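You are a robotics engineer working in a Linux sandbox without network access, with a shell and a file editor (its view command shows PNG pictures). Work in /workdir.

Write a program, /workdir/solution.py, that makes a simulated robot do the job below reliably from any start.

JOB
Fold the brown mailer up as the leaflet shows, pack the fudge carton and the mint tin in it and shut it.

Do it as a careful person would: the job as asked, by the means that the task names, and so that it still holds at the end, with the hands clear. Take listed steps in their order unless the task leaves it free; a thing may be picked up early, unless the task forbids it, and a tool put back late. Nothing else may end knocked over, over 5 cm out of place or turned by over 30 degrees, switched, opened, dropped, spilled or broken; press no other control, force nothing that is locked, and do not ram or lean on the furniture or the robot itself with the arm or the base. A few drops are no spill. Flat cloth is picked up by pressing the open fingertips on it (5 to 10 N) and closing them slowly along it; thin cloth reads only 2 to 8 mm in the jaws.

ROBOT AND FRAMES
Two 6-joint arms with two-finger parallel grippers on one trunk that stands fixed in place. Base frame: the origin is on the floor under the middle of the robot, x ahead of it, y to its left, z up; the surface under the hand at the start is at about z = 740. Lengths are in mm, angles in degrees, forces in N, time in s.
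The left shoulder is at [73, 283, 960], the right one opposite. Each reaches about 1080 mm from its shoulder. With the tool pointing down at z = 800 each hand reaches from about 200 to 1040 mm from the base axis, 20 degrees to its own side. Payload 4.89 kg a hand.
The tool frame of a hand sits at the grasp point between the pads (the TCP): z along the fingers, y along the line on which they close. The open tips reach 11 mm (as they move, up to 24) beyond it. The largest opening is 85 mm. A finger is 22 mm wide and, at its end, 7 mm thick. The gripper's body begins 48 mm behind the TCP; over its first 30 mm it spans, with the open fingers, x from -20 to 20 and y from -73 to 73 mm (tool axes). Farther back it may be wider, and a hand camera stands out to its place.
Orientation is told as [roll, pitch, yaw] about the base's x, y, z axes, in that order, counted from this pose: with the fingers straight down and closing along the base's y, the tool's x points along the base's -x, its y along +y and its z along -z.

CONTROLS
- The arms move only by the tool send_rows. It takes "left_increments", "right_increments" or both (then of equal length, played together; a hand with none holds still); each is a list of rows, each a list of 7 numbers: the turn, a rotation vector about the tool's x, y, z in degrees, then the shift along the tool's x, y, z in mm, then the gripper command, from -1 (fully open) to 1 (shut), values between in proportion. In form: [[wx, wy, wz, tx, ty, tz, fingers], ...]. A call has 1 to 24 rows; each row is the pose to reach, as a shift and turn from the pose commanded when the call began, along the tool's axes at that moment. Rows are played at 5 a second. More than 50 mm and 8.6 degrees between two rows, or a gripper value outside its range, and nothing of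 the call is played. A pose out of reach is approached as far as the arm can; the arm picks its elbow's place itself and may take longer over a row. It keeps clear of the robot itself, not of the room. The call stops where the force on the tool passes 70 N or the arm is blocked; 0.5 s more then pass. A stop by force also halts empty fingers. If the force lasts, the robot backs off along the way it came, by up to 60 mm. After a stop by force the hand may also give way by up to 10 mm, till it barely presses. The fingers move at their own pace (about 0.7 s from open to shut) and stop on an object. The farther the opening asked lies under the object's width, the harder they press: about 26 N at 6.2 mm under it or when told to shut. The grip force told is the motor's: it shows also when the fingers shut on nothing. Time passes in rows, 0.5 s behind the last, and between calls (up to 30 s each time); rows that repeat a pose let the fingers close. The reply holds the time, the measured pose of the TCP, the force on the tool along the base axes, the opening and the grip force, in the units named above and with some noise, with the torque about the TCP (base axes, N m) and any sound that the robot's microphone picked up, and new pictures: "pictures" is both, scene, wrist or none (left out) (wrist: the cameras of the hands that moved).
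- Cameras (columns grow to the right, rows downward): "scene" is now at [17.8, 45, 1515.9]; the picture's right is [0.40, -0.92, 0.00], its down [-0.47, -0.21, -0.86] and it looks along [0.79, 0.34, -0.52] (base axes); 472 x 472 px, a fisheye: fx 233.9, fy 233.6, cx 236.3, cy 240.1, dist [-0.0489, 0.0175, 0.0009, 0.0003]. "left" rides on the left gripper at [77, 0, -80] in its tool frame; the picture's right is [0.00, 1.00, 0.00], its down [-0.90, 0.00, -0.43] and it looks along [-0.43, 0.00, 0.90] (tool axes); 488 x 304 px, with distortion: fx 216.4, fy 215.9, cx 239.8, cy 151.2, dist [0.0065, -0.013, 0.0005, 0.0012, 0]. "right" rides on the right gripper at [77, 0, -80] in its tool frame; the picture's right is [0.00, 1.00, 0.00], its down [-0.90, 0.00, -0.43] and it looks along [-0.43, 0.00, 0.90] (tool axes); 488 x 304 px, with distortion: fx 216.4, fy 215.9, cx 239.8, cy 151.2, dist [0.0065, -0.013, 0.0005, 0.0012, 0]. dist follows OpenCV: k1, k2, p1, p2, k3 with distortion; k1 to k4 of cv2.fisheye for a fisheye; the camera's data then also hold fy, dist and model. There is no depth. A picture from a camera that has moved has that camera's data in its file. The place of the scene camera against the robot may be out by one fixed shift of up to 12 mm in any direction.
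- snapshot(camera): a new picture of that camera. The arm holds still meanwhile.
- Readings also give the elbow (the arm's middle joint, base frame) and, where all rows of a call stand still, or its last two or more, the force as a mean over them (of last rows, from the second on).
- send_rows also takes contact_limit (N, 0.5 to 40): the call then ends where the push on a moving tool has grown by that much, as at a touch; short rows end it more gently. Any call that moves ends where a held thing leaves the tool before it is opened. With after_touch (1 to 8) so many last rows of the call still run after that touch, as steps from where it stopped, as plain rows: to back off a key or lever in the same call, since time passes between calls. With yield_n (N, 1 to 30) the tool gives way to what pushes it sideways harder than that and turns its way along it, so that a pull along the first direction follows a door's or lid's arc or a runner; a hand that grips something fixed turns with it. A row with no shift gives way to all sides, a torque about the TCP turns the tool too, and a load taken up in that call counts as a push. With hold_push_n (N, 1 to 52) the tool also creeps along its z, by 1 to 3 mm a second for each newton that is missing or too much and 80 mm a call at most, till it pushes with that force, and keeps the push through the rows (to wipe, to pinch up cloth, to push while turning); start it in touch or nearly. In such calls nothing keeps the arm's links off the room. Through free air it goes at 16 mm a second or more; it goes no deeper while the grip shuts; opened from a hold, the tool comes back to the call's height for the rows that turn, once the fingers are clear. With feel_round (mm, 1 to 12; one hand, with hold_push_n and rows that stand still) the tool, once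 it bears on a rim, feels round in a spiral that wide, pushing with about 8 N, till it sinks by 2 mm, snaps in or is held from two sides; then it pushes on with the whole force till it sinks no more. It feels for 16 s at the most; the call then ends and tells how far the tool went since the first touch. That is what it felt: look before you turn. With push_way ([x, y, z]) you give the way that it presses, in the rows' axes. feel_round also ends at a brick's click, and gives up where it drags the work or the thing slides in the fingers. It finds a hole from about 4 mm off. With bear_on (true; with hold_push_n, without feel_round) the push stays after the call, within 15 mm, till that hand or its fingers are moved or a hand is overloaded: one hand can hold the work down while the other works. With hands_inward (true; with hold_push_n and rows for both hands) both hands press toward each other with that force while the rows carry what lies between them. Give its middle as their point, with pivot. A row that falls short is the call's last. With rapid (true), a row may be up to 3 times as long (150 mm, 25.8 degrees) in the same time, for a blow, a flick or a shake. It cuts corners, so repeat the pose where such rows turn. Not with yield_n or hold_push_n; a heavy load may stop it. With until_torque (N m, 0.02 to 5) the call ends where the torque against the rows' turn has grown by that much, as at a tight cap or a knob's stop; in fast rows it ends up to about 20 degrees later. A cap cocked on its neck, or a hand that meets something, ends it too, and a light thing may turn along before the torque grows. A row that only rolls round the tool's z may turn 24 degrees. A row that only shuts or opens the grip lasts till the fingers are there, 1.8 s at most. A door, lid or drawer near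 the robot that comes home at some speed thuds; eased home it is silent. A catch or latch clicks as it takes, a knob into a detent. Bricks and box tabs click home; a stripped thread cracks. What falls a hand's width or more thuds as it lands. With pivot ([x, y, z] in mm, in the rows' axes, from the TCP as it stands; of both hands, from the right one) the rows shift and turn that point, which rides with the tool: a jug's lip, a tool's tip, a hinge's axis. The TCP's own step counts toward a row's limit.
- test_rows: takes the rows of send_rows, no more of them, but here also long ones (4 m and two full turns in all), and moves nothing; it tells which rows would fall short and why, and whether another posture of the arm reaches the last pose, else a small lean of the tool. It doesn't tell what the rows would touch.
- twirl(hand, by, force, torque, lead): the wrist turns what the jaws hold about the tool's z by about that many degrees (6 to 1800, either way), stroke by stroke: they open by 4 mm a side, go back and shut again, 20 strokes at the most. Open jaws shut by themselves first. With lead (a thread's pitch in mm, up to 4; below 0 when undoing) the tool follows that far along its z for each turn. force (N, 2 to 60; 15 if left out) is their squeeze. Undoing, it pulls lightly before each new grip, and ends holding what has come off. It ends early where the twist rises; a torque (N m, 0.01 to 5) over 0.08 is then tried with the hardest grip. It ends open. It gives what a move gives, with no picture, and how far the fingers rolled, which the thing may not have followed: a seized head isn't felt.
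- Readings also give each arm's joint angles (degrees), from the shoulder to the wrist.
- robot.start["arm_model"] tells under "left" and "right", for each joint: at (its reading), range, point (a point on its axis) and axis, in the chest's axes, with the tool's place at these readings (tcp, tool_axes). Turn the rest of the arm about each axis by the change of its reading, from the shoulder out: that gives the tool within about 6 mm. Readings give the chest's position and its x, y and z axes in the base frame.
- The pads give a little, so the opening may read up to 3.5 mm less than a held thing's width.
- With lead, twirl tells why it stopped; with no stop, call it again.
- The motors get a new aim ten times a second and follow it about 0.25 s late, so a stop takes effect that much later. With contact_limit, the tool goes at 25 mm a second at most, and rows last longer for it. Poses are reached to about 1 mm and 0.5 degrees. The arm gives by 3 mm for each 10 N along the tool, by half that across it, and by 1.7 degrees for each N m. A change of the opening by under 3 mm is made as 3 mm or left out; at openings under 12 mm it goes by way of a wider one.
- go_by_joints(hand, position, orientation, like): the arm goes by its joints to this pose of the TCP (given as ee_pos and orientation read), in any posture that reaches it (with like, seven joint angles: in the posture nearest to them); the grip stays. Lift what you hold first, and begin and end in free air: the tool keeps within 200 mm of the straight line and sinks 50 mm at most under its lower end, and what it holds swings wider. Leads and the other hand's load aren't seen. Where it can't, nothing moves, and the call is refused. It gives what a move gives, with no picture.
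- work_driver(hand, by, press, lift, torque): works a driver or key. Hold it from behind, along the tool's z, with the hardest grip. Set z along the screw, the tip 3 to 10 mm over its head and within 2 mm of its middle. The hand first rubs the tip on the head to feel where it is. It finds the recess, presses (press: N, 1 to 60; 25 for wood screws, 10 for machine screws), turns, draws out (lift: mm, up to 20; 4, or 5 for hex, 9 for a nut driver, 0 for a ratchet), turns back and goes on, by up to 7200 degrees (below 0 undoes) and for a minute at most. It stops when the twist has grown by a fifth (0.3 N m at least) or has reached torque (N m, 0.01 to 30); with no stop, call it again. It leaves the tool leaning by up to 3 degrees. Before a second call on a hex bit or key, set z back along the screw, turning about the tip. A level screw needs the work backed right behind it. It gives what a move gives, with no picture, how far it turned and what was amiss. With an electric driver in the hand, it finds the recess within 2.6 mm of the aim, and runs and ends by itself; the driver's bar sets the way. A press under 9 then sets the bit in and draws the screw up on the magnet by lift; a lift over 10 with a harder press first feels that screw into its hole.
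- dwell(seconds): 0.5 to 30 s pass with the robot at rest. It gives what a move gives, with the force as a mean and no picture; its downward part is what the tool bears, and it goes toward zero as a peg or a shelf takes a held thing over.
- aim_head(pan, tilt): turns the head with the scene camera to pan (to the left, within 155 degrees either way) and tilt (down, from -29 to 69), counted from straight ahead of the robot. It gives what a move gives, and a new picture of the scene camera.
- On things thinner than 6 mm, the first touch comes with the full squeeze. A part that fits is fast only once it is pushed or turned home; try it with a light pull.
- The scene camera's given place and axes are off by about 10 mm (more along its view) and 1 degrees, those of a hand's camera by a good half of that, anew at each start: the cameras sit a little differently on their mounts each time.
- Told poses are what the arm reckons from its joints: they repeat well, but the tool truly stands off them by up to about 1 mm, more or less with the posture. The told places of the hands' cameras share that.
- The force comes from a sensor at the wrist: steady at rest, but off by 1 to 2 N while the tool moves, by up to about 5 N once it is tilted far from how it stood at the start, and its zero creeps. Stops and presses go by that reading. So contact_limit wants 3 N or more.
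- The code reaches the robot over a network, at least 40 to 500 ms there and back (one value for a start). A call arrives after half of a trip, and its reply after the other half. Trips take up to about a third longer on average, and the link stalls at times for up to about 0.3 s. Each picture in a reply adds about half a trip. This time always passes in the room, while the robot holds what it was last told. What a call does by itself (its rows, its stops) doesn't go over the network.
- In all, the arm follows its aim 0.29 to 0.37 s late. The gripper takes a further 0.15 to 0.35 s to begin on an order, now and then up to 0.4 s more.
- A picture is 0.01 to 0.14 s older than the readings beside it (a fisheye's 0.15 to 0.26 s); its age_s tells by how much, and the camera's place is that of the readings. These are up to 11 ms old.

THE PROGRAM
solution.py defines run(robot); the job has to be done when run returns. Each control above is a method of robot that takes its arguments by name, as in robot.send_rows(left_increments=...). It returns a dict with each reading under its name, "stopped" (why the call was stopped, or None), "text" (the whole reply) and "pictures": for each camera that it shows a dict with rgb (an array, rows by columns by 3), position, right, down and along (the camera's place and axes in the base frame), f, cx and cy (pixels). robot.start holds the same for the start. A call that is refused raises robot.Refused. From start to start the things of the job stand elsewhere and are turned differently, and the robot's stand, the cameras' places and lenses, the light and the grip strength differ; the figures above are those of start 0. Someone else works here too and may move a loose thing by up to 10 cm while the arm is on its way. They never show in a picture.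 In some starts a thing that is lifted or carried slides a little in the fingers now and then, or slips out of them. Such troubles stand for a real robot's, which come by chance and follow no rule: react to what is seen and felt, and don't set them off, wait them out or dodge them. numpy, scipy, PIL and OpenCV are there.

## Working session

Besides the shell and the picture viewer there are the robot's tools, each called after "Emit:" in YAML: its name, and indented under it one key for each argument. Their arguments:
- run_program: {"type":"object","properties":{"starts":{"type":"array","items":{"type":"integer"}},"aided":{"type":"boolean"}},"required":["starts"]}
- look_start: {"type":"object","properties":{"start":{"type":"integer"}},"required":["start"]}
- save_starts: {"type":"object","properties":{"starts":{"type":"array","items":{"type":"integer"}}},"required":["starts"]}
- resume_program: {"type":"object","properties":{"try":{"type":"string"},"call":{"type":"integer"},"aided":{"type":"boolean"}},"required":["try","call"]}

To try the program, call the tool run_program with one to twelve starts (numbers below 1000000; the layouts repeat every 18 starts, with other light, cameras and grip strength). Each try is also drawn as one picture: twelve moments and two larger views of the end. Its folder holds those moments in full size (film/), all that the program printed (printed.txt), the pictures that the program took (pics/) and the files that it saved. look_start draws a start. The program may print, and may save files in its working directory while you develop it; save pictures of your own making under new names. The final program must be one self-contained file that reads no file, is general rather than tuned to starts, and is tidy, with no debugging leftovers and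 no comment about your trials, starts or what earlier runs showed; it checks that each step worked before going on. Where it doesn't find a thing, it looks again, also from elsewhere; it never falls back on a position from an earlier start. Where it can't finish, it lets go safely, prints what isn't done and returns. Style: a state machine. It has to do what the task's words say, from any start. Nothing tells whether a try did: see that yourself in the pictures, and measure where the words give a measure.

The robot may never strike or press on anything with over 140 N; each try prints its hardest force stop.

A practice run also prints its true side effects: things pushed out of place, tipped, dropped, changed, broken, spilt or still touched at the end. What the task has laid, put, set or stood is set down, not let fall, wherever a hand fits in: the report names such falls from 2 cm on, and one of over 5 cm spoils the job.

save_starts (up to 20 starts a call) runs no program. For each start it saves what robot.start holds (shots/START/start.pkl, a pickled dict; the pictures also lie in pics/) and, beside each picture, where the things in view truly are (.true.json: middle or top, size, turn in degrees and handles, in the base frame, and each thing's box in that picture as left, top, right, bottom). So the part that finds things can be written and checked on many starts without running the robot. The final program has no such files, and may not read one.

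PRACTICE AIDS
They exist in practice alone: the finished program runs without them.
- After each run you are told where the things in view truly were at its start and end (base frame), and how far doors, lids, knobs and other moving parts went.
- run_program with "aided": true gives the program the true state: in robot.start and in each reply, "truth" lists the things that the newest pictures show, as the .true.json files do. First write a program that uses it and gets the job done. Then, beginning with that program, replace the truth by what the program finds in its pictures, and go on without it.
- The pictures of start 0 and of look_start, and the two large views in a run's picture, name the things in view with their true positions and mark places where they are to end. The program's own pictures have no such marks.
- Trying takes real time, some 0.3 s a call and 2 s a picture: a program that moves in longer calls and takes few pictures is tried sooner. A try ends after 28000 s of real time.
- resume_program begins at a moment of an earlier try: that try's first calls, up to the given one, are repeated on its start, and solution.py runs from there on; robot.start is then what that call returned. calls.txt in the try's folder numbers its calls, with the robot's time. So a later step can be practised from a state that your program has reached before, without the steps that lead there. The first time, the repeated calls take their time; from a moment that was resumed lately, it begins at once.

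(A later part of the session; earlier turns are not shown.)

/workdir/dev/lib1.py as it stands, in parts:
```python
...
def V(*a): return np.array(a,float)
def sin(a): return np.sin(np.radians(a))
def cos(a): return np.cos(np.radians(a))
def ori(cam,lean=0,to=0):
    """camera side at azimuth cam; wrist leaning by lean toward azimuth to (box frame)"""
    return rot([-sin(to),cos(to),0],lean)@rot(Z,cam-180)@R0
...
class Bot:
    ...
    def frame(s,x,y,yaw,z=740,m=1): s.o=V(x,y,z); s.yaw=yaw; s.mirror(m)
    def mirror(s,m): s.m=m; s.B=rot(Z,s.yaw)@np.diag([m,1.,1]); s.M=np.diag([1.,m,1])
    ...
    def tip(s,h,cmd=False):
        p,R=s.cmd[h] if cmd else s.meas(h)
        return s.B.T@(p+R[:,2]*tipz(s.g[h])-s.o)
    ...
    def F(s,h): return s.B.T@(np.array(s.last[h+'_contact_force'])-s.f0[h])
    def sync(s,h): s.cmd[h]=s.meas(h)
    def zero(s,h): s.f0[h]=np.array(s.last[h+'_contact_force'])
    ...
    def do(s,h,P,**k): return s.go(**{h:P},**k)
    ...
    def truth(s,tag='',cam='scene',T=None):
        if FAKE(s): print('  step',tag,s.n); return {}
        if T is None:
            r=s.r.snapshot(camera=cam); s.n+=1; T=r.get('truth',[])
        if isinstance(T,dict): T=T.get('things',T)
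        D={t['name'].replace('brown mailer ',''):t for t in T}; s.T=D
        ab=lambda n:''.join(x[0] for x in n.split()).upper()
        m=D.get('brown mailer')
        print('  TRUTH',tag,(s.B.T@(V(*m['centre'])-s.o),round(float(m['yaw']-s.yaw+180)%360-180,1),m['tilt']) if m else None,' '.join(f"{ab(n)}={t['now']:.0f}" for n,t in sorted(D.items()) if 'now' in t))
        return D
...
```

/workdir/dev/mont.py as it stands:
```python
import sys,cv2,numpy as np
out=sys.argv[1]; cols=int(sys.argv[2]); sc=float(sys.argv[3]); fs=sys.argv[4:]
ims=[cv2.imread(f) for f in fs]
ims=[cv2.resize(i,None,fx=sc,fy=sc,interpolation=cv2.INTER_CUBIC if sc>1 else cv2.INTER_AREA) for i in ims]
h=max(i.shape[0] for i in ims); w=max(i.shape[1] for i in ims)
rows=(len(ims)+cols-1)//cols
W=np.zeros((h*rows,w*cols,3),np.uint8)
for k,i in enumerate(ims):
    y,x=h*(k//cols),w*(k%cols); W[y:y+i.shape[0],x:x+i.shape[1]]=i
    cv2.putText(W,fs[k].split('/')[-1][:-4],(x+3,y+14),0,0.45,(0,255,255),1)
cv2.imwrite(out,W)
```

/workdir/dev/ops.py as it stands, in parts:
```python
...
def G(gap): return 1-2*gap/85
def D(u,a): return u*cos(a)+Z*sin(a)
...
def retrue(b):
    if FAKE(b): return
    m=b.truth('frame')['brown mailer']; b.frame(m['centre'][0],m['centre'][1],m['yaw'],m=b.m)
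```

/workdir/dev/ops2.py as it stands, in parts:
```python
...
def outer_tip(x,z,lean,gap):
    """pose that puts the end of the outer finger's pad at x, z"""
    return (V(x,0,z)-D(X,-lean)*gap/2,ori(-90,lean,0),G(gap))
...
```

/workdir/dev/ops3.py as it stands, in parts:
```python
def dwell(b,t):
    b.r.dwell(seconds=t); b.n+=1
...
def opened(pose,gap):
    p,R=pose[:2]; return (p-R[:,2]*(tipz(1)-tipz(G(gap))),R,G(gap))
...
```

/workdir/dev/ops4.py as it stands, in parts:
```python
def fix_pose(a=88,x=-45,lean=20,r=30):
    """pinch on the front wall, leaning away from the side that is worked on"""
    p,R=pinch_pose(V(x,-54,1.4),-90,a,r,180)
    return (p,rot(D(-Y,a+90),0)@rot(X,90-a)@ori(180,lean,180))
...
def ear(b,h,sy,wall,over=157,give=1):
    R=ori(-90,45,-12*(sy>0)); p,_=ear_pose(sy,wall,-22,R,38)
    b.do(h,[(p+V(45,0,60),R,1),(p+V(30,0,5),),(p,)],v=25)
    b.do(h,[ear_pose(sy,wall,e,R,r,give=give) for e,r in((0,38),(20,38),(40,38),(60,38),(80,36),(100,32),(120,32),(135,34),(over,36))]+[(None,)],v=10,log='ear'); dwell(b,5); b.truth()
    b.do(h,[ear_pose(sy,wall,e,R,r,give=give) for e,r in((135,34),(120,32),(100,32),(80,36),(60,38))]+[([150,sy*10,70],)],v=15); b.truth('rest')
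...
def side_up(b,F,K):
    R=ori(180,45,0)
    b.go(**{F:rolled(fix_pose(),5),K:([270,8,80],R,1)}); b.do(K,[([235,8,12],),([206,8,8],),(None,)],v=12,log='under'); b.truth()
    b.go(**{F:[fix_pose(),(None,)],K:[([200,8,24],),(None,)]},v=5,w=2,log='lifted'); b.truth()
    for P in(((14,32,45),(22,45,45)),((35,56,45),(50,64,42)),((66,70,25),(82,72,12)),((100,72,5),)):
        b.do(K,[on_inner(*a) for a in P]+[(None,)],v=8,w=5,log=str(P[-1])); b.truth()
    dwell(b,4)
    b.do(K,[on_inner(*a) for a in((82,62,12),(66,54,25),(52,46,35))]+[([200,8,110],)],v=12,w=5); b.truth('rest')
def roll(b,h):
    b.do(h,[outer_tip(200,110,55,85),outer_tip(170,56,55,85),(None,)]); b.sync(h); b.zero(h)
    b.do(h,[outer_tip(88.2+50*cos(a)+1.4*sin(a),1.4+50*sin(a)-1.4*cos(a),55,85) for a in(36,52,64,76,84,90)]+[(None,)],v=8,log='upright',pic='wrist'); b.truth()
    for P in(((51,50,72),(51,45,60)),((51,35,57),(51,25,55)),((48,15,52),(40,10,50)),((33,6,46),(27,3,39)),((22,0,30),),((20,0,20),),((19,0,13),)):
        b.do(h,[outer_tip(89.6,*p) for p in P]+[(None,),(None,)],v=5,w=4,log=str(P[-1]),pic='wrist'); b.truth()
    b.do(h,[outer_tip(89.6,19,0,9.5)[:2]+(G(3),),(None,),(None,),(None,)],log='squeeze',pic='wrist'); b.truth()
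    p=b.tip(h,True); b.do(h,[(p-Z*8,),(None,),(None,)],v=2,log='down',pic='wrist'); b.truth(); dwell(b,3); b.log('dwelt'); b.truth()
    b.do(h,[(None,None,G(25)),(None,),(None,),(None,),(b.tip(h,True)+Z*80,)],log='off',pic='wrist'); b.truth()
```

Emit:
resume_program:
  try: "026_start0"
  call: 97
  aided: true

```text
start 0: the program ran to its end; ended at 232 s after 27 calls; force stops 0; side effects: gran mailer front is still touched; picture: runs/027_start0/film.png
truly, at the start (base frame, mm): brown mailer middle [685.0, 101.0, 741.0], turned 168.0 degrees; fudge carton middle [743.0, 352.0, 749.0], turned 175.0 degrees; brown mailer inside top [684.0, 97.0, 743.0], turned 168.0 degrees; mint tin middle [812.0, -246.0, 749.0], turned 172.0 degrees; brown mailer tuck flap middle [632.0, -137.0, 741.0], turned to -0.0 degrees (shut 90.0, open 0.0); brown mailer left lid wing middle [745.0, -83.0, 741.0], turned to 0.0 degrees (shut 90.0, open 0.0); brown mailer lid middle [649.0, -61.0, 741.0], turned to -0.0 degrees (shut 90.0, open 0.0); brown mailer right front ear middle [596.0, 204.0, 741.0], turned to -0.0 degrees (shut 90.0, open 0.0); brown mailer front wall middle [703.0, 182.0, 741.0], turned to 0.0 degrees (shut 90.0, open 0.0); brown mailer left back ear middle [773.0, -3.0, 741.0], turned to 0.0 degrees (shut 90.0, open 0.0); brown mailer right lid wing middle [553.0, -40.0, 741.0], turned to 0.0 degrees (shut 90.0, open 0.0); brown mailer back wall middle [667.0, 19.0, 741.0], turned to -0.0 degrees (shut 90.0, open 0.0); brown mailer right outer wall middle [570.0, 126.0, 741.0], turned to -0.0 degrees (shut 90.0, open 0.0); brown mailer left front ear middle [809.0, 158.0, 741.0], turned to -0.0 degrees (shut 90.0, open 0.0);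 brown mailer right wall top middle [538.0, 133.0, 741.0], turned to -0.0 degrees (shut 90.0, open 0.0); brown mailer right inner wall middle [506.0, 140.0, 741.0], turned to -0.0 degrees (shut 90.0, open 0.0)
truly, at the end (base frame, mm): brown mailer middle [617.0, -59.0, 742.0], turned -90.0 degrees; brown mailer inside top [621.0, -59.0, 744.0], turned -90.0 degrees; brown mailer right inner wall middle [617.0, -160.0, 812.0], turned to 70.4 degrees (shut 90.0, open 0.0); brown mailer front wall middle [562.0, -59.0, 772.0], turned to 87.9 degrees (shut 90.0, open 0.0); brown mailer left front ear middle [562.0, 50.0, 769.0], turned to 0.0 degrees (shut 90.0, open 0.0); brown mailer right wall top middle [617.0, -184.0, 794.0], turned to 26.5 degrees (shut 90.0, open 0.0); brown mailer right back ear middle [653.0, -145.0, 775.0], turned to 87.9 degrees (shut 90.0, open 0.0); brown mailer right front ear middle [586.0, -144.0, 772.0], turned to 90.0 degrees (shut 90.0, open 0.0); brown mailer right outer wall middle [617.0, -165.0, 767.0], turned to 51.8 degrees (shut 90.0, open 0.0); brown mailer right lid wing middle [707.0, -157.0, 848.0], turned to 0.2 degrees (shut 90.0, open 0.0); brown mailer left outer wall middle [617.0, 59.0, 742.0], turned to 0.8 degrees (shut 90.0, open 0.0); brown mailer left wall top middle [617.0, 92.0, 742.0], turned to 1.2 degrees (shut 90.0, open 0.0); brown mailer lid middle [707.0, -58.0, 846.0], turned to -18.9 degrees (shut 90.0, open 0.0); brown mailer back wall middle [676.0, -59.0, 772.0], turned to 79.7 degrees (shut 90.0, open 0.0); brown mailer left back ear middle [678.0, 50.0, 769.0], turned to -3.2 degrees (shut 90.0, open 0.0); brown mailer left inner wall middle [618.0, 124.0, 743.0], turned to -0.0 degrees (shut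 90.0, open 0.0)
truly, parts that move: brown mailer tuck flap turns from 90 (shut) to 0 (open) degrees: -0 at the start, -0 to -0 on the way, -0 at the end; brown mailer left lid wing turns from 90 (shut) to 0 (open) degrees: 0 at the start, 0 to 0.3 on the way, 0.3 at the end; brown mailer lid turns from 90 (shut) to 0 (open) degrees: -0 at the start, -19.5 to -0 on the way, -18.9 at the end; brown mailer right front ear turns from 90 (shut) to 0 (open) degrees: -0 at the start, -0 to 158.9 on the way, 90 at the end; brown mailer front wall turns from 90 (shut) to 0 (open) degrees: 0 at the start, 0 to 118.6 on the way, 87.9 at the end; brown mailer left back ear turns from 90 (shut) to 0 (open) degrees: 0 at the start, -3.2 to 0 on the way, -3.2 at the end; brown mailer right lid wing turns from 90 (shut) to 0 (open) degrees: 0 at the start, 0 to 0.2 on the way, 0.2 at the end; brown mailer back wall turns from 90 (shut) to 0 (open) degrees: -0 at the start, -0 to 89.9 on the way, 79.7 at the end
6] F[ 3.9  0.4 -1.1] gap 67.0  
  TRUTH  (array([-1.,  0.,  2.]), 0.0, 0) BW=78 FW=88 LBE=-3 LFE=0 LOW=1 LWT=1 L=-19 RBE=93 RFE=93 RIW=16 RLW=0 ROW=80 RWT=69
[10] (40, 10, 50) R tip[67.1 -0.6 48.5] cmd[65.  -0.  44.3] F[ 6.2 -2.1  7.8] gap 58.3  
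  TRUTH  (array([-1.,  0.,  2.]), 0.0, 0) BW=78 FW=88 LBE=-3 LFE=0 LOW=1 LWT=1 L=-19 RBE=92 RFE=93 RIW=84 RLW=0 ROW=80 RWT=27
   ( stopped in row 6 (right hand): the held thing left the tool; the commanded pose is now the measured one )
[12] (27, 3, 39) R tip[70.1  0.  29. ] cmd[70.1  0.  29. ] F[ 1.7 -0.6  1.1] gap 38.2 stopped in row 6 (right hand): the held thing left the tool; the comma 
  TRUTH  (array([-1.,  0.,  2.]), 0.0, 0) BW=78 FW=88 LBE=-3 LFE=0 LIW=-0 LOW=1 LWT=1 L=-19 RBE=92 RFE=93 RIW=90 ROW=89 RWT=50
[14] (22, 0, 30) R tip[74.6 -0.3 22. ] cmd[74.6 -0.  22. ] F[ 1.3 -0.6  1.1] gap 29.9  
  TRUTH  (array([-1.,  0.,  2.]), 0.0, 0) BW=78 FW=88 LBE=-3 LFE=0 LIW=-0 LOW=1 L=-19 RBE=90 RFE=93 RIW=99 ROW=89 RWT=53 TF=-0
[16] (20, 0, 20) R tip[79.1 -0.2 20.8] cmd[79.6 -0.  20. ] F[-0.5 -0.9  0.9] gap 21.2  
  TRUTH  (array([0., 0., 2.]), 0.0, 0) BW=78 FW=88 LBE=-3 LFE=0 LIW=-0 LOW=1 L=-19 RBE=89 RFE=91 RIW=109 ROW=89 RWT=54 TF=-0
   ( stopped in row 3 (right hand): the held thing left the tool; the commanded pose is now the measured one )
[18] (19, 0, 13) R tip[82.7 -0.4 19.4] cmd[82.7 -0.4 19.4] F[ 1.3  0.2 -0.2] gap 15.8 stopped in row 3 (right hand): the held thing left the tool; the comma 
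  TRUTH  (array([ 1., -0.,  2.]), 0.0, 0) BW=79 FW=88 LBE=-3 LFE=0 LIW=-0 LOW=1 L=-19 RBE=89 RFE=90 RIW=115 ROW=90 RWT=56 TF=-0
[20] squeeze R tip[85.2 -0.  19.2] cmd[84.8 -0.  19. ] F[ 1.8  0.4 -1.4] gap 9.4  
  TRUTH  (array([0., 0., 2.]), 0.0, 0) BW=80 FW=88 LBE=-3 LFE=0 LIW=-0 LOW=1 L=-19 RBE=90 RFE=90 RIW=122 ROW=90 RWT=58 TF=-0
[22] down R tip[85.   0.3 19. ] cmd[84.8 -0.  11. ] F[ 2.5 -5.  16.3] gap 9.4  
  TRUTH  (array([0., 0., 2.]), 0.0, 0) BW=80 FW=88 LBE=-3 LFE=0 LIW=-0 LOW=1 L=-19 RBE=90 RFE=90 RIW=120 ROW=90 RWT=59 TF=-0
[24] dwelt L tip[-45.  -54.6  32.1] cmd[-44.5 -54.7  31.9] F[-1.7  0.7 -0.2] gap 2.9 R tip[85.   0.3 19. ] cmd[84.8 -0.  11. ] F[ 2.5 -5.  16.3] gap 9.4  
  TRUTH  (array([0., 1., 2.]), 0.0, 0) BW=80 FW=88 LBE=-3 LFE=0 LIW=-0 LOW=1 L=-19 RBE=90 RFE=90 RIW=119 ROW=90 RWT=60 TF=-0
[26] off R tip[85.  -0.3 91.2] cmd[84.8 -0.  91. ] F[ 1.4  0.7 -1.6] gap 25.2  
  TRUTH  (array([ 1., -0.,  2.]), 0.0, 1) BW=80 FW=88 LBE=-3 LFE=0 LIW=-0 LOW=1 LWT=1 L=-19 RBE=88 RFE=90 RIW=70 RLW=0 ROW=52 RWT=26
```

```bash
cd /workdir; head -12 runs/027_start0/printed.txt | cut -c1-190; ls runs/027_start0/pics | grep right.png | tr '\n' ' '; cd runs/027_start0/pics; python3 ../../../dev/mont.py /tmp/m.png 3 1 $(ls *_right.png)
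```

```text
  TRUTH frame (array([0., 0., 2.]), 0.0, 0) BW=79 FW=88 LBE=-3 LFE=0 LIW=-0 LLW=0 LOW=1 L=-19 RBE=93 RFE=93 RIW=5 RLW=0 ROW=39
[4] upright R tip[66.  -0.3 86.2] cmd[65.2 -0.  86.2] F[ 1.3 -0.  -0.7] gap 85.3  
  TRUTH  (array([-1.,  0.,  2.]), 0.0, 0) BW=78 FW=88 LFE=0 LIW=-0 LOW=1 LWT=1 L=-19 RBE=93 RFE=93 RIW=5 RLW=0 ROW=88 RWT=38
[6] (51, 45, 60) R tip[70.2 -0.4 72.9] cmd[68.4 -0.  72.2] F[ 4.3 -1.   2.5] gap 69.1  
  TRUTH  (array([-2.,  0.,  2.]), 0.0, 0) BW=78 FW=88 LBE=-3 LFE=0 LOW=1 LWT=1 L=-19 RBE=93 RFE=93 RIW=11 RLW=0 ROW=80 RWT=52
[8] (51, 25, 55) R tip[65.9 -0.3 62. ] cmd[64.7 -0.  62.6] F[ 3.9  0.4 -1.1] gap 67.0  
  TRUTH  (array([-1.,  0.,  2.]), 0.0, 0) BW=78 FW=88 LBE=-3 LFE=0 LOW=1 LWT=1 L=-19 RBE=93 RFE=93 RIW=16 RLW=0 ROW=80 RWT=69
[10] (40, 10, 50) R tip[67.1 -0.6 48.5] cmd[65.  -0.  44.3] F[ 6.2 -2.1  7.8] gap 58.3  
  TRUTH  (array([-1.,  0.,  2.]), 0.0, 0) BW=78 FW=88 LBE=-3 LFE=0 LOW=1 LWT=1 L=-19 RBE=92 RFE=93 RIW=84 RLW=0 ROW=80 RWT=27
   ( stopped in row 6 (right hand): the held thing left the tool; the commanded pose is now the measured one )
[12] (27, 3, 39) R tip[70.1  0.  29. ] cmd[70.1  0.  29. ] F[ 1.7 -0.6  1.1] gap 38.2 stopped in row 6 (right hand): the held thing left the tool; the comma 
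  TRUTH  (array([-1.,  0.,  2.]), 0.0, 0) BW=78 FW=88 LBE=-3 LFE=0 LIW=-0 LOW=1 LWT=1 L=-19 RBE=92 RFE=93 RIW=90 ROW=89 RWT=50
131_right.png 133_right.png 135_right.png 137_right.png 139_right.png 141_right.png 143_right.png 145_right.png 147_right.png 149_right.png 153_right.png 
```

View /tmp/m.png

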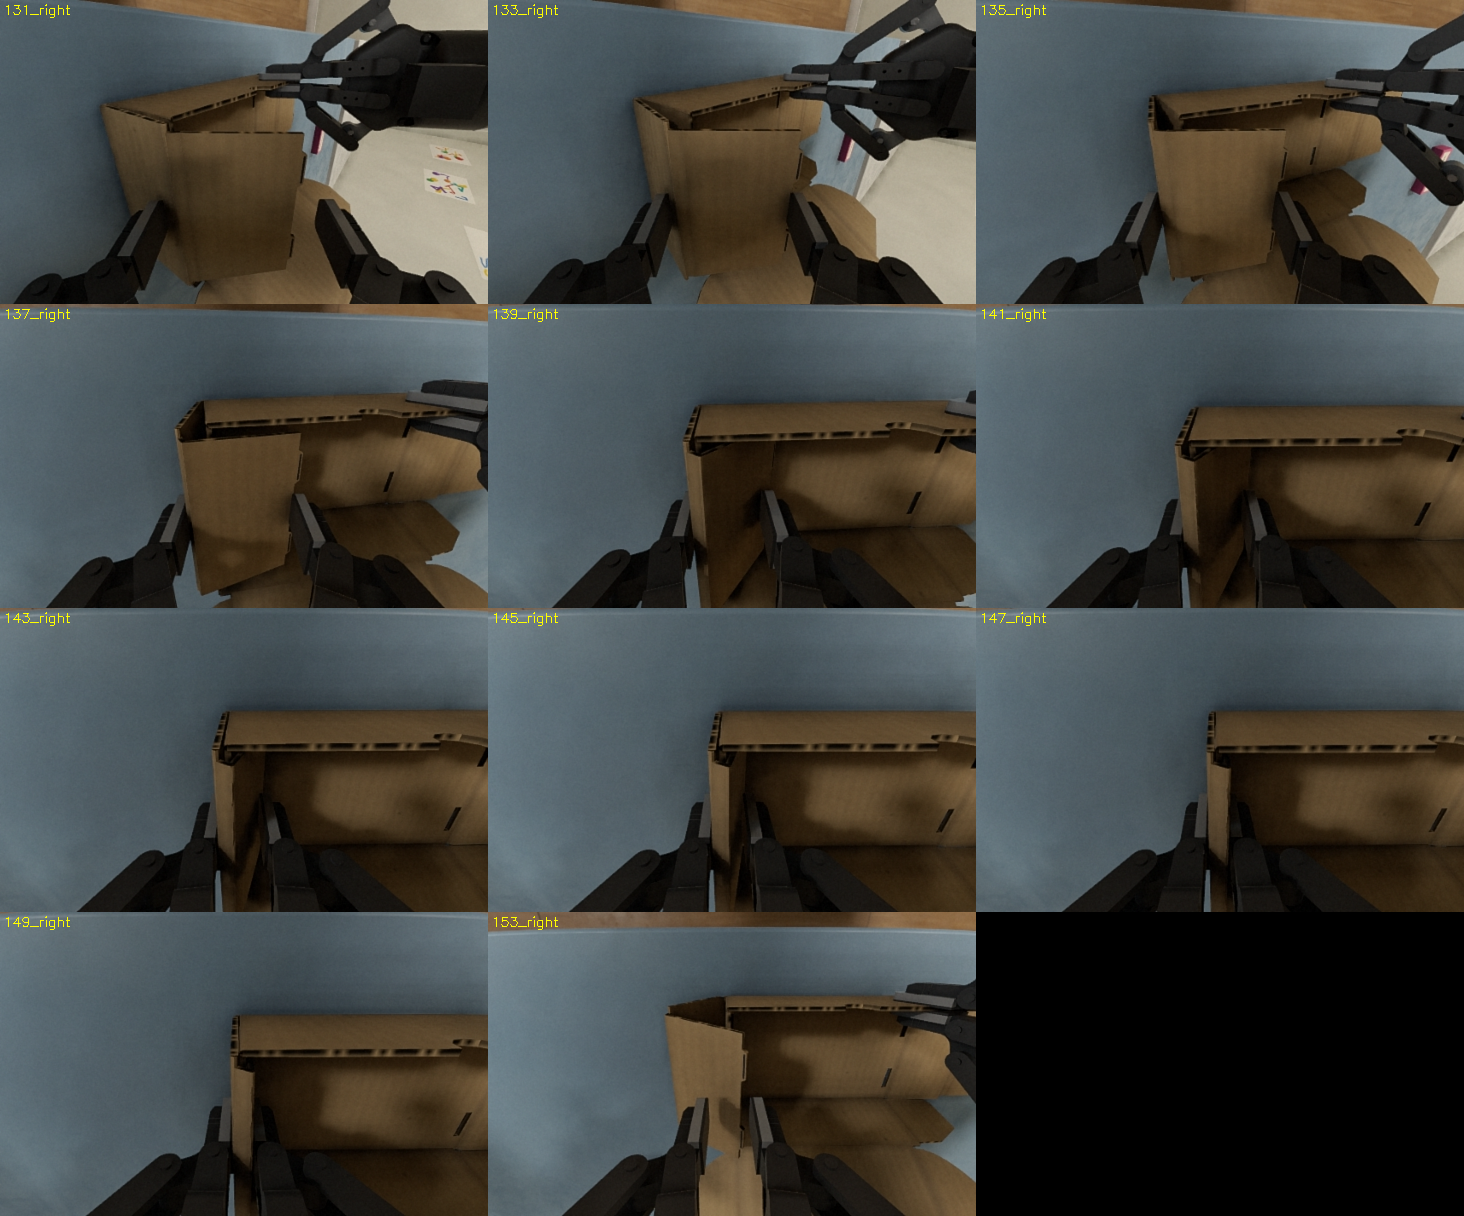

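```bash
cd /workdir/dev
cat > e13.py <<'E'
def run(robot):
    b=Bot(robot); b.frame(617,-58,-90); F,K='left','right'
    if FAKE(b): b.do(F,fix_pose()+(1,)); b.do(K,([84.8,0,19],ori(-90),G(9)))
    else: retrue(b)
    b.ang=dict(FW=88,BW=81,L=-20,RFE=90,RBE=90,ROW=90,RWT=58,RIW=122)
    b.zero(K)
    b.do(K,[([84.8,0,19],None,G(13)),(None,),(None,),(None,)],log='eased'); b.truth()
    R=ori(-90,40,-90)
    b.do(K,[([84.8,15,26],ori(-90,20,-90)),([84.8,34,27],R),(None,)],v=4,w=4,log='tilted',pic='wrist'); b.truth()
    b.zero(K)
    for z in(21,18,15,12,9,6,3):
        b.do(K,[([84.8,34,z],),(None,),(None,)],v=2,log='z%d'%z); b.truth()
        if b.F(K)[2]>38: break
    dwell(b,3); b.truth()
    b.do(K,[(None,None,G(6)),(None,),(None,),(None,)],log='squeeze',pic='wrist'); b.truth()
    dwell(b,3); b.truth()
    b.do(K,[(None,None,G(25)),(None,),(None,),(None,),(b.tip(K,True)+V(0,-40,80),)],log='off',pic='wrist'); b.truth()
E
./mk lib1.py model.py ops.py ops2.py ops3.py ops4.py e13.py; python3 off.py | grep -v -E "step|1[0-9] Lknuckle-FW\+6$|^\["; grep -E "^14[6-9] " ../runs/027_start0/calls.txt
```

```text
   CHECK call 3: 12 Rknuckle-ROW+6
   CHECK call 4: 11 Rknuckle-ROW+6
   CHECK call 5: 10 Rknuckle-RWT+6
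   CHECK call 6: 10 Rknuckle-RWT+6
   CHECK call 7: 10 Rknuckle-RWT+6
   CHECK call 8: 10 Rknuckle-RWT+6
   CHECK call 9: 10 Rknuckle-RWT+6
   CHECK call 10: 8 Rpalm-RWT+6
   CHECK call 11: 7 Rpalm-RFE+6
   CHECK call 12: 7 Rpalm-RFE+6
   CHECK call 13: 7 Rpalm-RFE+6
worst (np.float64(6.669504280284236), 'Rpalm-RFE+6', 13) t 26 {'left': array([ 22.,  35.,   0., 107., 151.,  72., -67.]), 'right': array([ 20.,  31.,   0., 126., 195., 102.,  15.])}
```

Emit:
resume_program:
  try: "027_start0"
  call: 148
  aided: true

```text
refused: call: 1 to 124 in that try
```

Emit:
resume_program:
  try: "027_start0"
  call: 118
  aided: true

```text
start 0: the program ran to its end; ended at 254 s after 27 calls; force stops 0; side effects: gran mailer front is still touched; picture: runs/028_start0/film.png
truly, at the start (base frame, mm): brown mailer middle [685.0, 101.0, 741.0], turned 168.0 degrees; fudge carton middle [743.0, 352.0, 749.0], turned 175.0 degrees; brown mailer inside top [684.0, 97.0, 743.0], turned 168.0 degrees; mint tin middle [812.0, -246.0, 749.0], turned 172.0 degrees; brown mailer tuck flap middle [632.0, -137.0, 741.0], turned to -0.0 degrees (shut 90.0, open 0.0); brown mailer left lid wing middle [745.0, -83.0, 741.0], turned to 0.0 degrees (shut 90.0, open 0.0); brown mailer lid middle [649.0, -61.0, 741.0], turned to -0.0 degrees (shut 90.0, open 0.0); brown mailer right front ear middle [596.0, 204.0, 741.0], turned to -0.0 degrees (shut 90.0, open 0.0); brown mailer front wall middle [703.0, 182.0, 741.0], turned to 0.0 degrees (shut 90.0, open 0.0); brown mailer left back ear middle [773.0, -3.0, 741.0], turned to 0.0 degrees (shut 90.0, open 0.0); brown mailer right lid wing middle [553.0, -40.0, 741.0], turned to 0.0 degrees (shut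 90.0, open 0.0); brown mailer back wall middle [667.0, 19.0, 741.0], turned to -0.0 degrees (shut 90.0, open 0.0); brown mailer right outer wall middle [570.0, 126.0, 741.0], turned to -0.0 degrees (shut 90.0, open 0.0); brown mailer left front ear middle [809.0, 158.0, 741.0], turned to -0.0 degrees (shut 90.0, open 0.0); brown mailer right wall top middle [538.0, 133.0, 741.0], turned to -0.0 degrees (shut 90.0, open 0.0); brown mailer right inner wall middle [506.0, 140.0, 741.0], turned to -0.0 degrees (shut 90.0, open 0.0)
truly, at the end (base frame, mm): brown mailer middle [617.0, -59.0, 742.0], turned -90.0 degrees; brown mailer inside top [621.0, -59.0, 743.0], turned -90.0 degrees; mint tin middle [812.0, -246.0, 749.0], turned 172.0 degrees; brown mailer right wall top middle [616.0, -144.0, 802.0], turned to 80.5 degrees (shut 90.0, open 0.0); brown mailer front wall middle [562.0, -59.0, 771.0], turned to 88.7 degrees (shut 90.0, open 0.0); brown mailer left front ear middle [562.0, 50.0, 770.0], turned to 0.0 degrees (shut 90.0, open 0.0); brown mailer right inner wall middle [616.0, -140.0, 773.0], turned to 98.7 degrees (shut 90.0, open 0.0); brown mailer right front ear middle [586.0, -144.0, 770.0], turned to 89.5 degrees (shut 90.0, open 0.0); brown mailer right outer wall middle [616.0, -147.0, 772.0], turned to 89.6 degrees (shut 90.0, open 0.0); brown mailer right back ear middle [648.0, -144.0, 771.0], turned to 89.5 degrees (shut 90.0, open 0.0); brown mailer right lid wing middle [692.0, -157.0, 851.0], turned to 0.2 degrees (shut 90.0, open 0.0); brown mailer left outer wall middle [617.0, 59.0, 742.0], turned to 0.7 degrees (shut 90.0, open 0.0); brown mailer left wall top middle [617.0, 92.0, 743.0], turned to 1.3 degrees (shut 90.0, open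 0.0); brown mailer back wall middle [672.0, -59.0, 772.0], turned to 87.6 degrees (shut 90.0, open 0.0); brown mailer left back ear middle [673.0, 50.0, 771.0], turned to -3.1 degrees (shut 90.0, open 0.0); brown mailer lid middle [692.0, -59.0, 850.0], turned to -18.9 degrees (shut 90.0, open 0.0)
truly, parts that move: brown mailer tuck flap turns from 90 (shut) to 0 (open) degrees: -0 at the start, -0 to -0 on the way, -0 at the end; brown mailer left lid wing turns from 90 (shut) to 0 (open) degrees: 0 at the start, 0 to 0 on the way, 0 at the end; brown mailer lid turns from 90 (shut) to 0 (open) degrees: -0 at the start, -18.9 to -0 on the way, -18.9 at the end; brown mailer right front ear turns from 90 (shut) to 0 (open) degrees: -0 at the start, -0 to 93 on the way, 89.5 at the end; brown mailer front wall turns from 90 (shut) to 0 (open) degrees: 0 at the start, 0 to 88.7 on the way, 88.7 at the end; brown mailer left back ear turns from 90 (shut) to 0 (open) degrees: 0 at the start, -3.2 to 0 on the way, -3.1 at the end; brown mailer right lid wing turns from 90 (shut) to 0 (open) degrees: 0 at the start, 0 to 0.2 on the way, 0.2 at the end; brown mailer back wall turns from 90 (shut) to 0 (open) degrees: -0 at the start, -0 to 87.6 on the way, 87.6 at the end
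d[84.8 -0.  19. ] F[-1.5 -0.9  0.5] gap 13.7  
  TRUTH  (array([ 1., -0.,  2.]), 0.0, 0) BW=80 FW=88 LBE=-3 LFE=0 LIW=-0 LOW=1 L=-19 RBE=90 RFE=90 RIW=119 RLW=0 ROW=90 RWT=54
[4] tilted R tip[84.3 33.8 26.9] cmd[84.8 34.  27. ] F[-2.3 -1.4  1. ] gap 13.7  
  TRUTH  (array([1., 1., 2.]), 0.0, 0) BW=80 FW=88 LBE=-3 LFE=0 LIW=-0 LOW=1 L=-19 RBE=90 RFE=90 RIW=121 RLW=0 ROW=90 RWT=53
[6] z21 R tip[83.9 33.9 21.3] cmd[84.8 34.  21. ] F[0.3 1.2 1.2] gap 13.7  
  TRUTH  (array([ 1., -0.,  2.]), 0.0, 0) BW=80 FW=88 LBE=-3 LFE=0 LIW=-0 LOW=1 L=-19 RBE=90 RFE=90 RIW=120 RLW=0 ROW=90 RWT=54
[8] z18 R tip[84.  33.7 18.4] cmd[84.8 34.  18. ] F[0.7 1.4 0.1] gap 13.7  
  TRUTH  (array([ 1., -0.,  2.]), 0.0, 0) BW=80 FW=88 LBE=-3 LFE=0 LIW=-0 LOW=1 L=-19 RBE=90 RFE=90 RIW=120 RLW=0 ROW=90 RWT=54
[10] z15 R tip[83.7 33.8 17. ] cmd[84.8 34.  15. ] F[ 2.  -1.3  6.2] gap 13.7  
  TRUTH  (array([ 1., -0.,  2.]), 0.0, 0) BW=80 FW=88 LBE=-3 LFE=0 LIW=-0 LOW=1 L=-19 RBE=90 RFE=90 RIW=119 RLW=0 ROW=90 RWT=55
[12] z12 R tip[83.9 33.5 16.2] cmd[84.8 34.  12. ] F[ 2.1 -2.  11.1] gap 13.7  
  TRUTH  (array([ 1., -0.,  2.]), 0.0, 0) BW=81 FW=88 LBE=-3 LFE=0 LIW=-0 LOW=1 L=-19 RBE=90 RFE=90 RIW=115 RLW=0 ROW=90 RWT=60
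[14] z9 R tip[84.  33.6 15.8] cmd[84.8 34.   9. ] F[ 2.1 -2.1 15.1] gap 14.0  
  TRUTH  (array([ 1., -0.,  2.]), 0.0, 0) BW=81 FW=88 LBE=-3 LFE=0 LIW=-0 LOW=1 L=-19 RBE=90 RFE=90 RIW=110 RLW=0 ROW=90 RWT=65
[16] z6 R tip[83.5 33.5 14.9] cmd[84.8 34.   6. ] F[ 2.3 -2.4 22.2] gap 14.0  
  TRUTH  (array([ 1., -0.,  2.]), 0.0, 0) BW=82 FW=88 LBE=-3 LFE=0 LIW=-0 LOW=1 L=-19 RBE=90 RFE=90 RIW=106 RLW=0 ROW=90 RWT=69
[18] z3 R tip[83.5 33.5 14.6] cmd[84.8 34.   3. ] F[ 0.6 -2.  27.5] gap 14.0  
  TRUTH  (array([ 1., -0.,  2.]), 0.0, 0) BW=82 FW=88 LBE=-3 LFE=0 LIW=-0 LOW=1 L=-19 RBE=89 RFE=90 RIW=104 RLW=0 ROW=90 RWT=70
  TRUTH  (array([ 1., -0.,  2.]), 0.0, 0) BW=82 FW=88 LBE=-3 LFE=0 LIW=-0 LOW=1 L=-19 RBE=89 RFE=90 RIW=104 RLW=0 ROW=90 RWT=71
[22] squeeze R tip[83.9 33.5 14.3] cmd[84.8 34.   3. ] F[ 1.6 -0.2 30.2] gap 13.0  
  TRUTH  (array([0., 0., 2.]), 0.0, 0) BW=82 FW=88 LBE=-3 LFE=0 LIW=-0 LOW=1 L=-19 RBE=90 RFE=90 RLW=0 ROW=90 TF=-0
  TRUTH  (array([0., 0., 2.]), 0.0, 0) BW=82 FW=88 LBE=-3 LFE=0 LIW=-0 LOW=1 L=-19 RBE=90 RFE=90 RLW=0 ROW=90 TF=-0
[26] off R tip[84.3 -5.6 82.2] cmd[84.8 -6.  83. ] F[ 1.5  1.4 -1.4] gap 24.8  ['heard: click, click']
  TRUTH  (array([ 1., -0.,  2.]), 0.0, 0) BW=88 FW=89 LBE=-3 LFE=0 LOW=1 LWT=1 L=-19 RBE=90 RFE=90 RIW=99 RLW=0 ROW=90 RWT=80
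```

```bash
cd /workdir/dev
python3 - <<'E'
s=open('lib1.py').read()
s=s.replace("T=r.get('truth',[])\n","T=r.get('truth',[])+s.last.get('truth',[])*bool(s.last.get('pictures'))\n")
s=s.replace("""for n,t in sorted(D.items()) if 'now' in t))""","""for n,t in sorted(D.items()) if 'now' in t and abs(t['now'])>3.5))""")
open('lib1.py','w').write(s)
s=open('ops4.py').read()
s=s[:s.index('def roll(b,h)')]
s=s.replace("((100,72,5),)):","((91,90,5),(84,112,5))):")
s+='''
def hand_over(b,new,old,a=87):
    """in the frame in which the new holder is at -x"""
    p,R=fix_pose(a)
    b.do(new,[(p-R[:,2]*110,R,G(40)),(None,)]); b.sync(new)
    b.do(new,[opened((p,R),40),(p,R,1),(None,),(None,)],v=20,log='taken')
    p,R=b.tip(old,True),b.R(old)
    b.do(old,[opened((p,R),40),(None,),(None,),opened((p-R[:,2]*110,R),40)],v=25); b.truth('handed over')
def roll(b,h):
    b.do(h,[outer_tip(200,110,57,85),outer_tip(170,56,57,85),(None,)]); b.sync(h); b.zero(h)
    b.do(h,[outer_tip(88.2+53*cos(a)+1.4*sin(a),1.4+53*sin(a)-1.4*cos(a),57,85) for a in(36,52,64,76,84,90)]+[(None,)],v=8,log='upright',pic='wrist'); b.truth()
    for P in(((55,57,68),(55,57,52),(55,40,50)),((55,25,50),(53,10,49)),((45,3,46),(34,0,39)),((26,0,28),(22,0,18),(22,0,18),(22,0,10))):
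        b.do(h,[outer_tip(89.6,*p) for p in P]+[(None,),(None,)],v=5,w=4,log=str(P[-1]),pic='wrist'); b.truth()
def seat(b,h):
    b.do(h,[([84.8,15,26],ori(-90,20,-90)),([84.8,34,25],ori(-90,40,-90)),(None,)],v=4,w=4,log='tilted'); b.zero(h)
    for z in(10,1):
        b.do(h,[([84.8,34,z],),(None,),(None,)],v=2,log='z%d'%z,pic='wrist'); b.truth()
    for g in(4,14,4,14,4,20):
        if 'click' in b.last['text']: break
        b.do(h,[(None,None,G(g)),(None,),(None,),(None,)],log='gap %d'%g,pic='wrist'); b.truth()
    b.do(h,[(None,None,G(25)),(None,),(None,),(None,),(b.tip(h,True)+V(0,-40,90),)],log='off',pic='wrist'); b.truth()
'''
open('ops4.py','w').write(s)
E
cat > e14.py <<'E'
def run(robot):
    b=Bot(robot); b.frame(617,-59,-90); F,K='right','left'
    if FAKE(b): b.do(K,fix_pose()+(1,)); b.do(F,([84.8,-6,83],ori(-90,40,-90),G(25)))
    b.ang=dict(FW=88,BW=88,L=-20,RFE=90,RBE=90,ROW=90,RWT=85,RIW=95)
    b.do(F,([130,-40,170],ori(-45,20,0)))
    b.mirror(-1); b.ang=dict(FW=88,BW=88,L=-20,LFE=90,LBE=90,LOW=90,LWT=85,LIW=95)
    hand_over(b,F,K)
    b.do(K,[([220,0,200],ori(-90,20,0),1),(None,)]); b.sync(K)
    b.ang['RFE']=None; ear(b,K,-1,87,give=0); b.ang['RFE']=88
    b.ang['RBE']=None; ear(b,K,1,87,give=0); b.ang['RBE']=88
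    side_up(b,F,K)
    b.do(K,[([230,0,150],),([230,0,150],ori(-90,40,0),-1)])
    roll(b,K); seat(b,K)
E
./mk lib1.py model.py ops.py ops2.py ops3.py ops4.py e14.py; python3 off.py | grep -v -E "step|1[0-9] .knuckle-FW\+6$|^\["; tail -1 ../runs/028_start0/calls.txt
```

```text
   CHECK call 11: 7 Llink-RLW+6
   CHECK call 12: 10 Lknuckle-RFE+6
   CHECK call 13: 10 Lknuckle-RFE+6
   CHECK call 14: 8 Rknuckle-LIW+6
   CHECK call 15: 8 Rknuckle-LIW+6
   CHECK call 16: 9 Rknuckle-LIW+6
   CHECK call 30: 11 Llink-RFE+6
   CHECK call 31: 7 Lpalm-RFE+6
   CHECK call 32: 8 Lpalm-RFE+6
   CHECK call 33: 8 Lpalm-RFE+6
   CHECK call 34: 8 Lpalm-RFE+6
   CHECK call 35: 8 Lpalm-RFE+6
   CHECK call 36: 8 Lpalm-RFE+6
   CHECK call 37: 8 Lpalm-RFE+6
   CHECK call 38: 8 Lpalm-RFE+6
worst (np.float64(7.063072734565264), 'Llink-RLW+6', 11) t 105 {'left': array([ 32.,  35.,   0., 113., 184., 110.,  25.]), 'right': array([ 10.,  28.,   0., 117., 151.,  71., -79.])}
145 254.1 s snapshot
```

```bash
cd /workdir/dev; sed -i 's/def fix_pose(a=88,x=-45,lean=20,r=30)/def fix_pose(a=88,x=-36,lean=18,r=28)/; s/-12\*(sy>0)/-18*(sy>0)/' ops4.py; ./mk lib1.py model.py ops.py ops2.py ops3.py ops4.py e14.py; python3 off.py | grep -v -E "step|1[0-9] .knuckle-FW\+6$|^\[|palm-RFE"
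```

```text
   CHECK call 11: 7 Llink-RLW+6
   CHECK call 12: 8 Lknuckle-RFE+6
   CHECK call 13: 8 Lknuckle-RFE+6
   CHECK call 30: 11 Llink-RFE+6
worst (np.float64(7.205439412619075), 'Llink-RLW+6', 11) t 105 {'left': array([ 32.,  35.,   0., 113., 184., 110.,  25.]), 'right': array([ 12.,  29.,   0., 116., 150.,  73., -77.])}
```

Emit:
resume_program:
  try: "028_start0"
  call: 145
  aided: true

```text
start 0: the program ran to its end; ended at 378 s after 65 calls; force stops 0; side effects: gran mailer front is still touched; picture: runs/029_start0/film.png
truly, at the start (base frame, mm): brown mailer middle [685.0, 101.0, 741.0], turned 168.0 degrees; fudge carton middle [743.0, 352.0, 749.0], turned 175.0 degrees; brown mailer inside top [684.0, 97.0, 743.0], turned 168.0 degrees; mint tin middle [812.0, -246.0, 749.0], turned 172.0 degrees; brown mailer tuck flap middle [632.0, -137.0, 741.0], turned to -0.0 degrees (shut 90.0, open 0.0); brown mailer left lid wing middle [745.0, -83.0, 741.0], turned to 0.0 degrees (shut 90.0, open 0.0); brown mailer lid middle [649.0, -61.0, 741.0], turned to -0.0 degrees (shut 90.0, open 0.0); brown mailer right front ear middle [596.0, 204.0, 741.0], turned to -0.0 degrees (shut 90.0, open 0.0); brown mailer front wall middle [703.0, 182.0, 741.0], turned to 0.0 degrees (shut 90.0, open 0.0); brown mailer left back ear middle [773.0, -3.0, 741.0], turned to 0.0 degrees (shut 90.0, open 0.0); brown mailer right lid wing middle [553.0, -40.0, 741.0], turned to 0.0 degrees (shut 90.0, open 0.0); brown mailer back wall middle [667.0, 19.0, 741.0], turned to -0.0 degrees (shut 90.0, open 0.0); brown mailer right outer wall middle [570.0, 126.0, 741.0], turned to -0.0 degrees (shut 90.0, open 0.0); brown mailer left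 front ear middle [809.0, 158.0, 741.0], turned to -0.0 degrees (shut 90.0, open 0.0); brown mailer right wall top middle [538.0, 133.0, 741.0], turned to -0.0 degrees (shut 90.0, open 0.0); brown mailer right inner wall middle [506.0, 140.0, 741.0], turned to -0.0 degrees (shut 90.0, open 0.0)
truly, at the end (base frame, mm): brown mailer middle [617.0, -59.0, 743.0], turned -90.0 degrees; fudge carton middle [743.0, 352.0, 749.0], turned 175.0 degrees; brown mailer inside top [621.0, -59.0, 744.0], turned -90.0 degrees; brown mailer front wall middle [562.0, -58.0, 771.0], turned to 88.7 degrees (shut 90.0, open 0.0); brown mailer left wall top middle [617.0, 27.0, 801.0], turned to 91.8 degrees (shut 90.0, open 0.0); brown mailer right inner wall middle [617.0, -140.0, 775.0], turned to 98.7 degrees (shut 90.0, open 0.0); brown mailer right wall top middle [617.0, -143.0, 803.0], turned to 80.5 degrees (shut 90.0, open 0.0); brown mailer right outer wall middle [617.0, -147.0, 773.0], turned to 89.6 degrees (shut 90.0, open 0.0); brown mailer left front ear middle [586.0, 27.0, 770.0], turned to 89.5 degrees (shut 90.0, open 0.0); brown mailer left inner wall middle [617.0, 23.0, 772.0], turned to 87.5 degrees (shut 90.0, open 0.0); brown mailer left outer wall middle [617.0, 30.0, 772.0], turned to 89.5 degrees (shut 90.0, open 0.0); brown mailer left lid wing middle [688.0, 41.0, 852.0], turned to 1.3 degrees (shut 90.0, open 0.0); brown mailer left back ear middle [647.0, 27.0, 771.0], turned to 89.5 degrees (shut 90.0, open 0.0); brown mailer back wall middle [671.0, -58.0, 773.0], turned to 89.4 degrees (shut 90.0, open 0.0); brown mailer lid middle [688.0, -58.0, 852.0], turned to -18.9 degrees (shut 90.0, open 0.0); brown mailer right lid wing middle [689.0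, -156.0, 853.0], turned to 0.2 degrees (shut 90.0, open 0.0)
truly, parts that move: brown mailer tuck flap turns from 90 (shut) to 0 (open) degrees: -0 at the start, -0 to -0 on the way, -0 at the end; brown mailer left lid wing turns from 90 (shut) to 0 (open) degrees: 0 at the start, 0 to 2.1 on the way, 1.3 at the end; brown mailer lid turns from 90 (shut) to 0 (open) degrees: -0 at the start, -18.9 to -0 on the way, -18.9 at the end; brown mailer right front ear turns from 90 (shut) to 0 (open) degrees: -0 at the start, -0 to 90 on the way, 89.5 at the end; brown mailer front wall turns from 90 (shut) to 0 (open) degrees: 0 at the start, 0 to 88.7 on the way, 88.7 at the end; brown mailer left back ear turns from 90 (shut) to 0 (open) degrees: 0 at the start, -3.2 to 157.1 on the way, 89.5 at the end; brown mailer right lid wing turns from 90 (shut) to 0 (open) degrees: 0 at the start, 0 to 0.2 on the way, 0.2 at the end; brown mailer back wall turns from 90 (shut) to 0 (open) degrees: -0 at the start, -0 to 89.4 on the way, 89.4 at the end
T=58 L=-19 RFE=90 RIW=99 ROW=90 RWT=80
[41] (53, 10, 49) L tip[65.9  1.  57.7] cmd[65.5  0.  57.3] F[ 0.5  1.3 -0.2] gap 49.3  
  TRUTH  (array([1., 0., 2.]), 0.0, 0) BW=89 FW=88 LBE=90 LFE=90 LIW=5 LOW=90 LWT=86 L=-19 RBE=90 RFE=90 RIW=99 ROW=90 RWT=80
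[43] (34, 0, 39) L tip[70.6  1.  35.5] cmd[70.1  0.  34. ] F[1.1 3.  2.4] gap 38.9  
  TRUTH  (array([0., 0., 2.]), 0.0, 0) BW=89 FW=88 LBE=90 LFE=90 LIW=29 LOW=90 LWT=100 L=-19 RBE=90 RFE=90 RIW=99 ROW=90 RWT=80
[45] (22, 0, 10) L tip[81.5  1.3 26.9] cmd[84.6  0.  22. ] F[-6.5  0.6  9.6] gap 20.5  
  TRUTH  (array([1., 0., 2.]), 0.0, 0) BW=89 FW=88 LBE=89 LFE=89 LIW=65 LOW=89 LWT=96 L=-19 RBE=90 RFE=90 RIW=99 ROW=90 RWT=80
[47] tilted L tip[80.9 31.5 30.1] cmd[84.8 34.  25. ] F[-7.5 -9.   9.1] gap 13.3  
[48] z10 L tip[82.7 33.1 15.7] cmd[84.8 34.  10. ] F[5.4 4.4 3.3] gap 11.5  
  TRUTH  (array([-1.,  6.,  2.]), -2.0, 0) BW=89 FW=87 LBE=90 LFE=90 LOW=90 L=-19 RFE=90 RIW=99 ROW=90 RWT=80
[50] z1 L tip[82.4 32.7 14.8] cmd[84.8 34.   1. ] F[ 7.6  4.1 20.7] gap 11.5  
  TRUTH  (array([-1.,  6.,  2.]), -2.0, 0) BW=89 FW=87 LBE=90 LFE=90 LOW=90 L=-19 RFE=90 RIW=99 ROW=90 RWT=80
[52] gap 4 L tip[83.1 32.4 13.7] cmd[84.8 34.   1. ] F[ 7.9  5.4 20.7] gap 10.4  
  TRUTH  (array([-1.,  6.,  3.]), -2.0, 1) BW=89 FW=87 LBE=90 LFE=90 LOW=90 L=-19 RFE=90 RIW=99 ROW=90 RWT=80
[54] gap 14 L tip[82.6 29.5 14.1] cmd[84.8 34.   1. ] F[ 8.2  9.2 -8.5] gap 14.0  
  TRUTH  (array([-0.,  1.,  2.]), -1.0, 0) BW=89 FW=88 LBE=90 LFE=90 LOW=90 L=-19 RFE=90 RIW=99 ROW=90 RWT=80
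[56] gap 4 L tip[84.3 29.4 14. ] cmd[84.8 34.   1. ] F[11.2 10.4 -9.7] gap 9.7  
  TRUTH  (array([-1.,  1.,  2.]), -1.0, 0) BW=89 FW=88 LBE=90 LFE=90 LOW=90 L=-19 RFE=90 RIW=99 ROW=90 RWT=80
[58] gap 14 L tip[83.  29.3 14.2] cmd[84.8 34.   1. ] F[  8.6  10.2 -10.3] gap 13.7  
  TRUTH  (array([-0.,  1.,  2.]), -1.0, 0) BW=89 FW=88 LBE=90 LFE=90 LOW=90 L=-19 RFE=90 RIW=99 ROW=90 RWT=80
[60] gap 4 L tip[83.5 29.2 14.2] cmd[84.8 34.   1. ] F[12.  11.  -9.2] gap 9.7  
  TRUTH  (array([-1.,  1.,  3.]), -1.0, 1) BW=89 FW=89 LBE=90 LFE=90 LOW=90 L=-19 RFE=90 RIW=99 ROW=90 RWT=80
[62] gap 20 L tip[83.5 30.8 12.6] cmd[84.8 34.   1. ] F[ 8.1  0.  15.9] gap 19.4  
  TRUTH  (array([-1.,  2.,  3.]), -1.0, 1) BW=89 FW=88 LBE=90 LFE=90 LOW=90 L=-19 RFE=90 RIW=99 ROW=90 RWT=80
[64] off L tip[85.4 -5.6 90.6] cmd[84.8 -6.  91. ] F[  8.3  10.6 -10.6] gap 24.5  
  TRUTH  (array([0., 0., 3.]), 0.0, 1) BW=89 FW=89 LBE=90 LFE=90 LIW=88 LOW=90 LWT=92 L=-19 RFE=90 RIW=99 ROW=90 RWT=80
```

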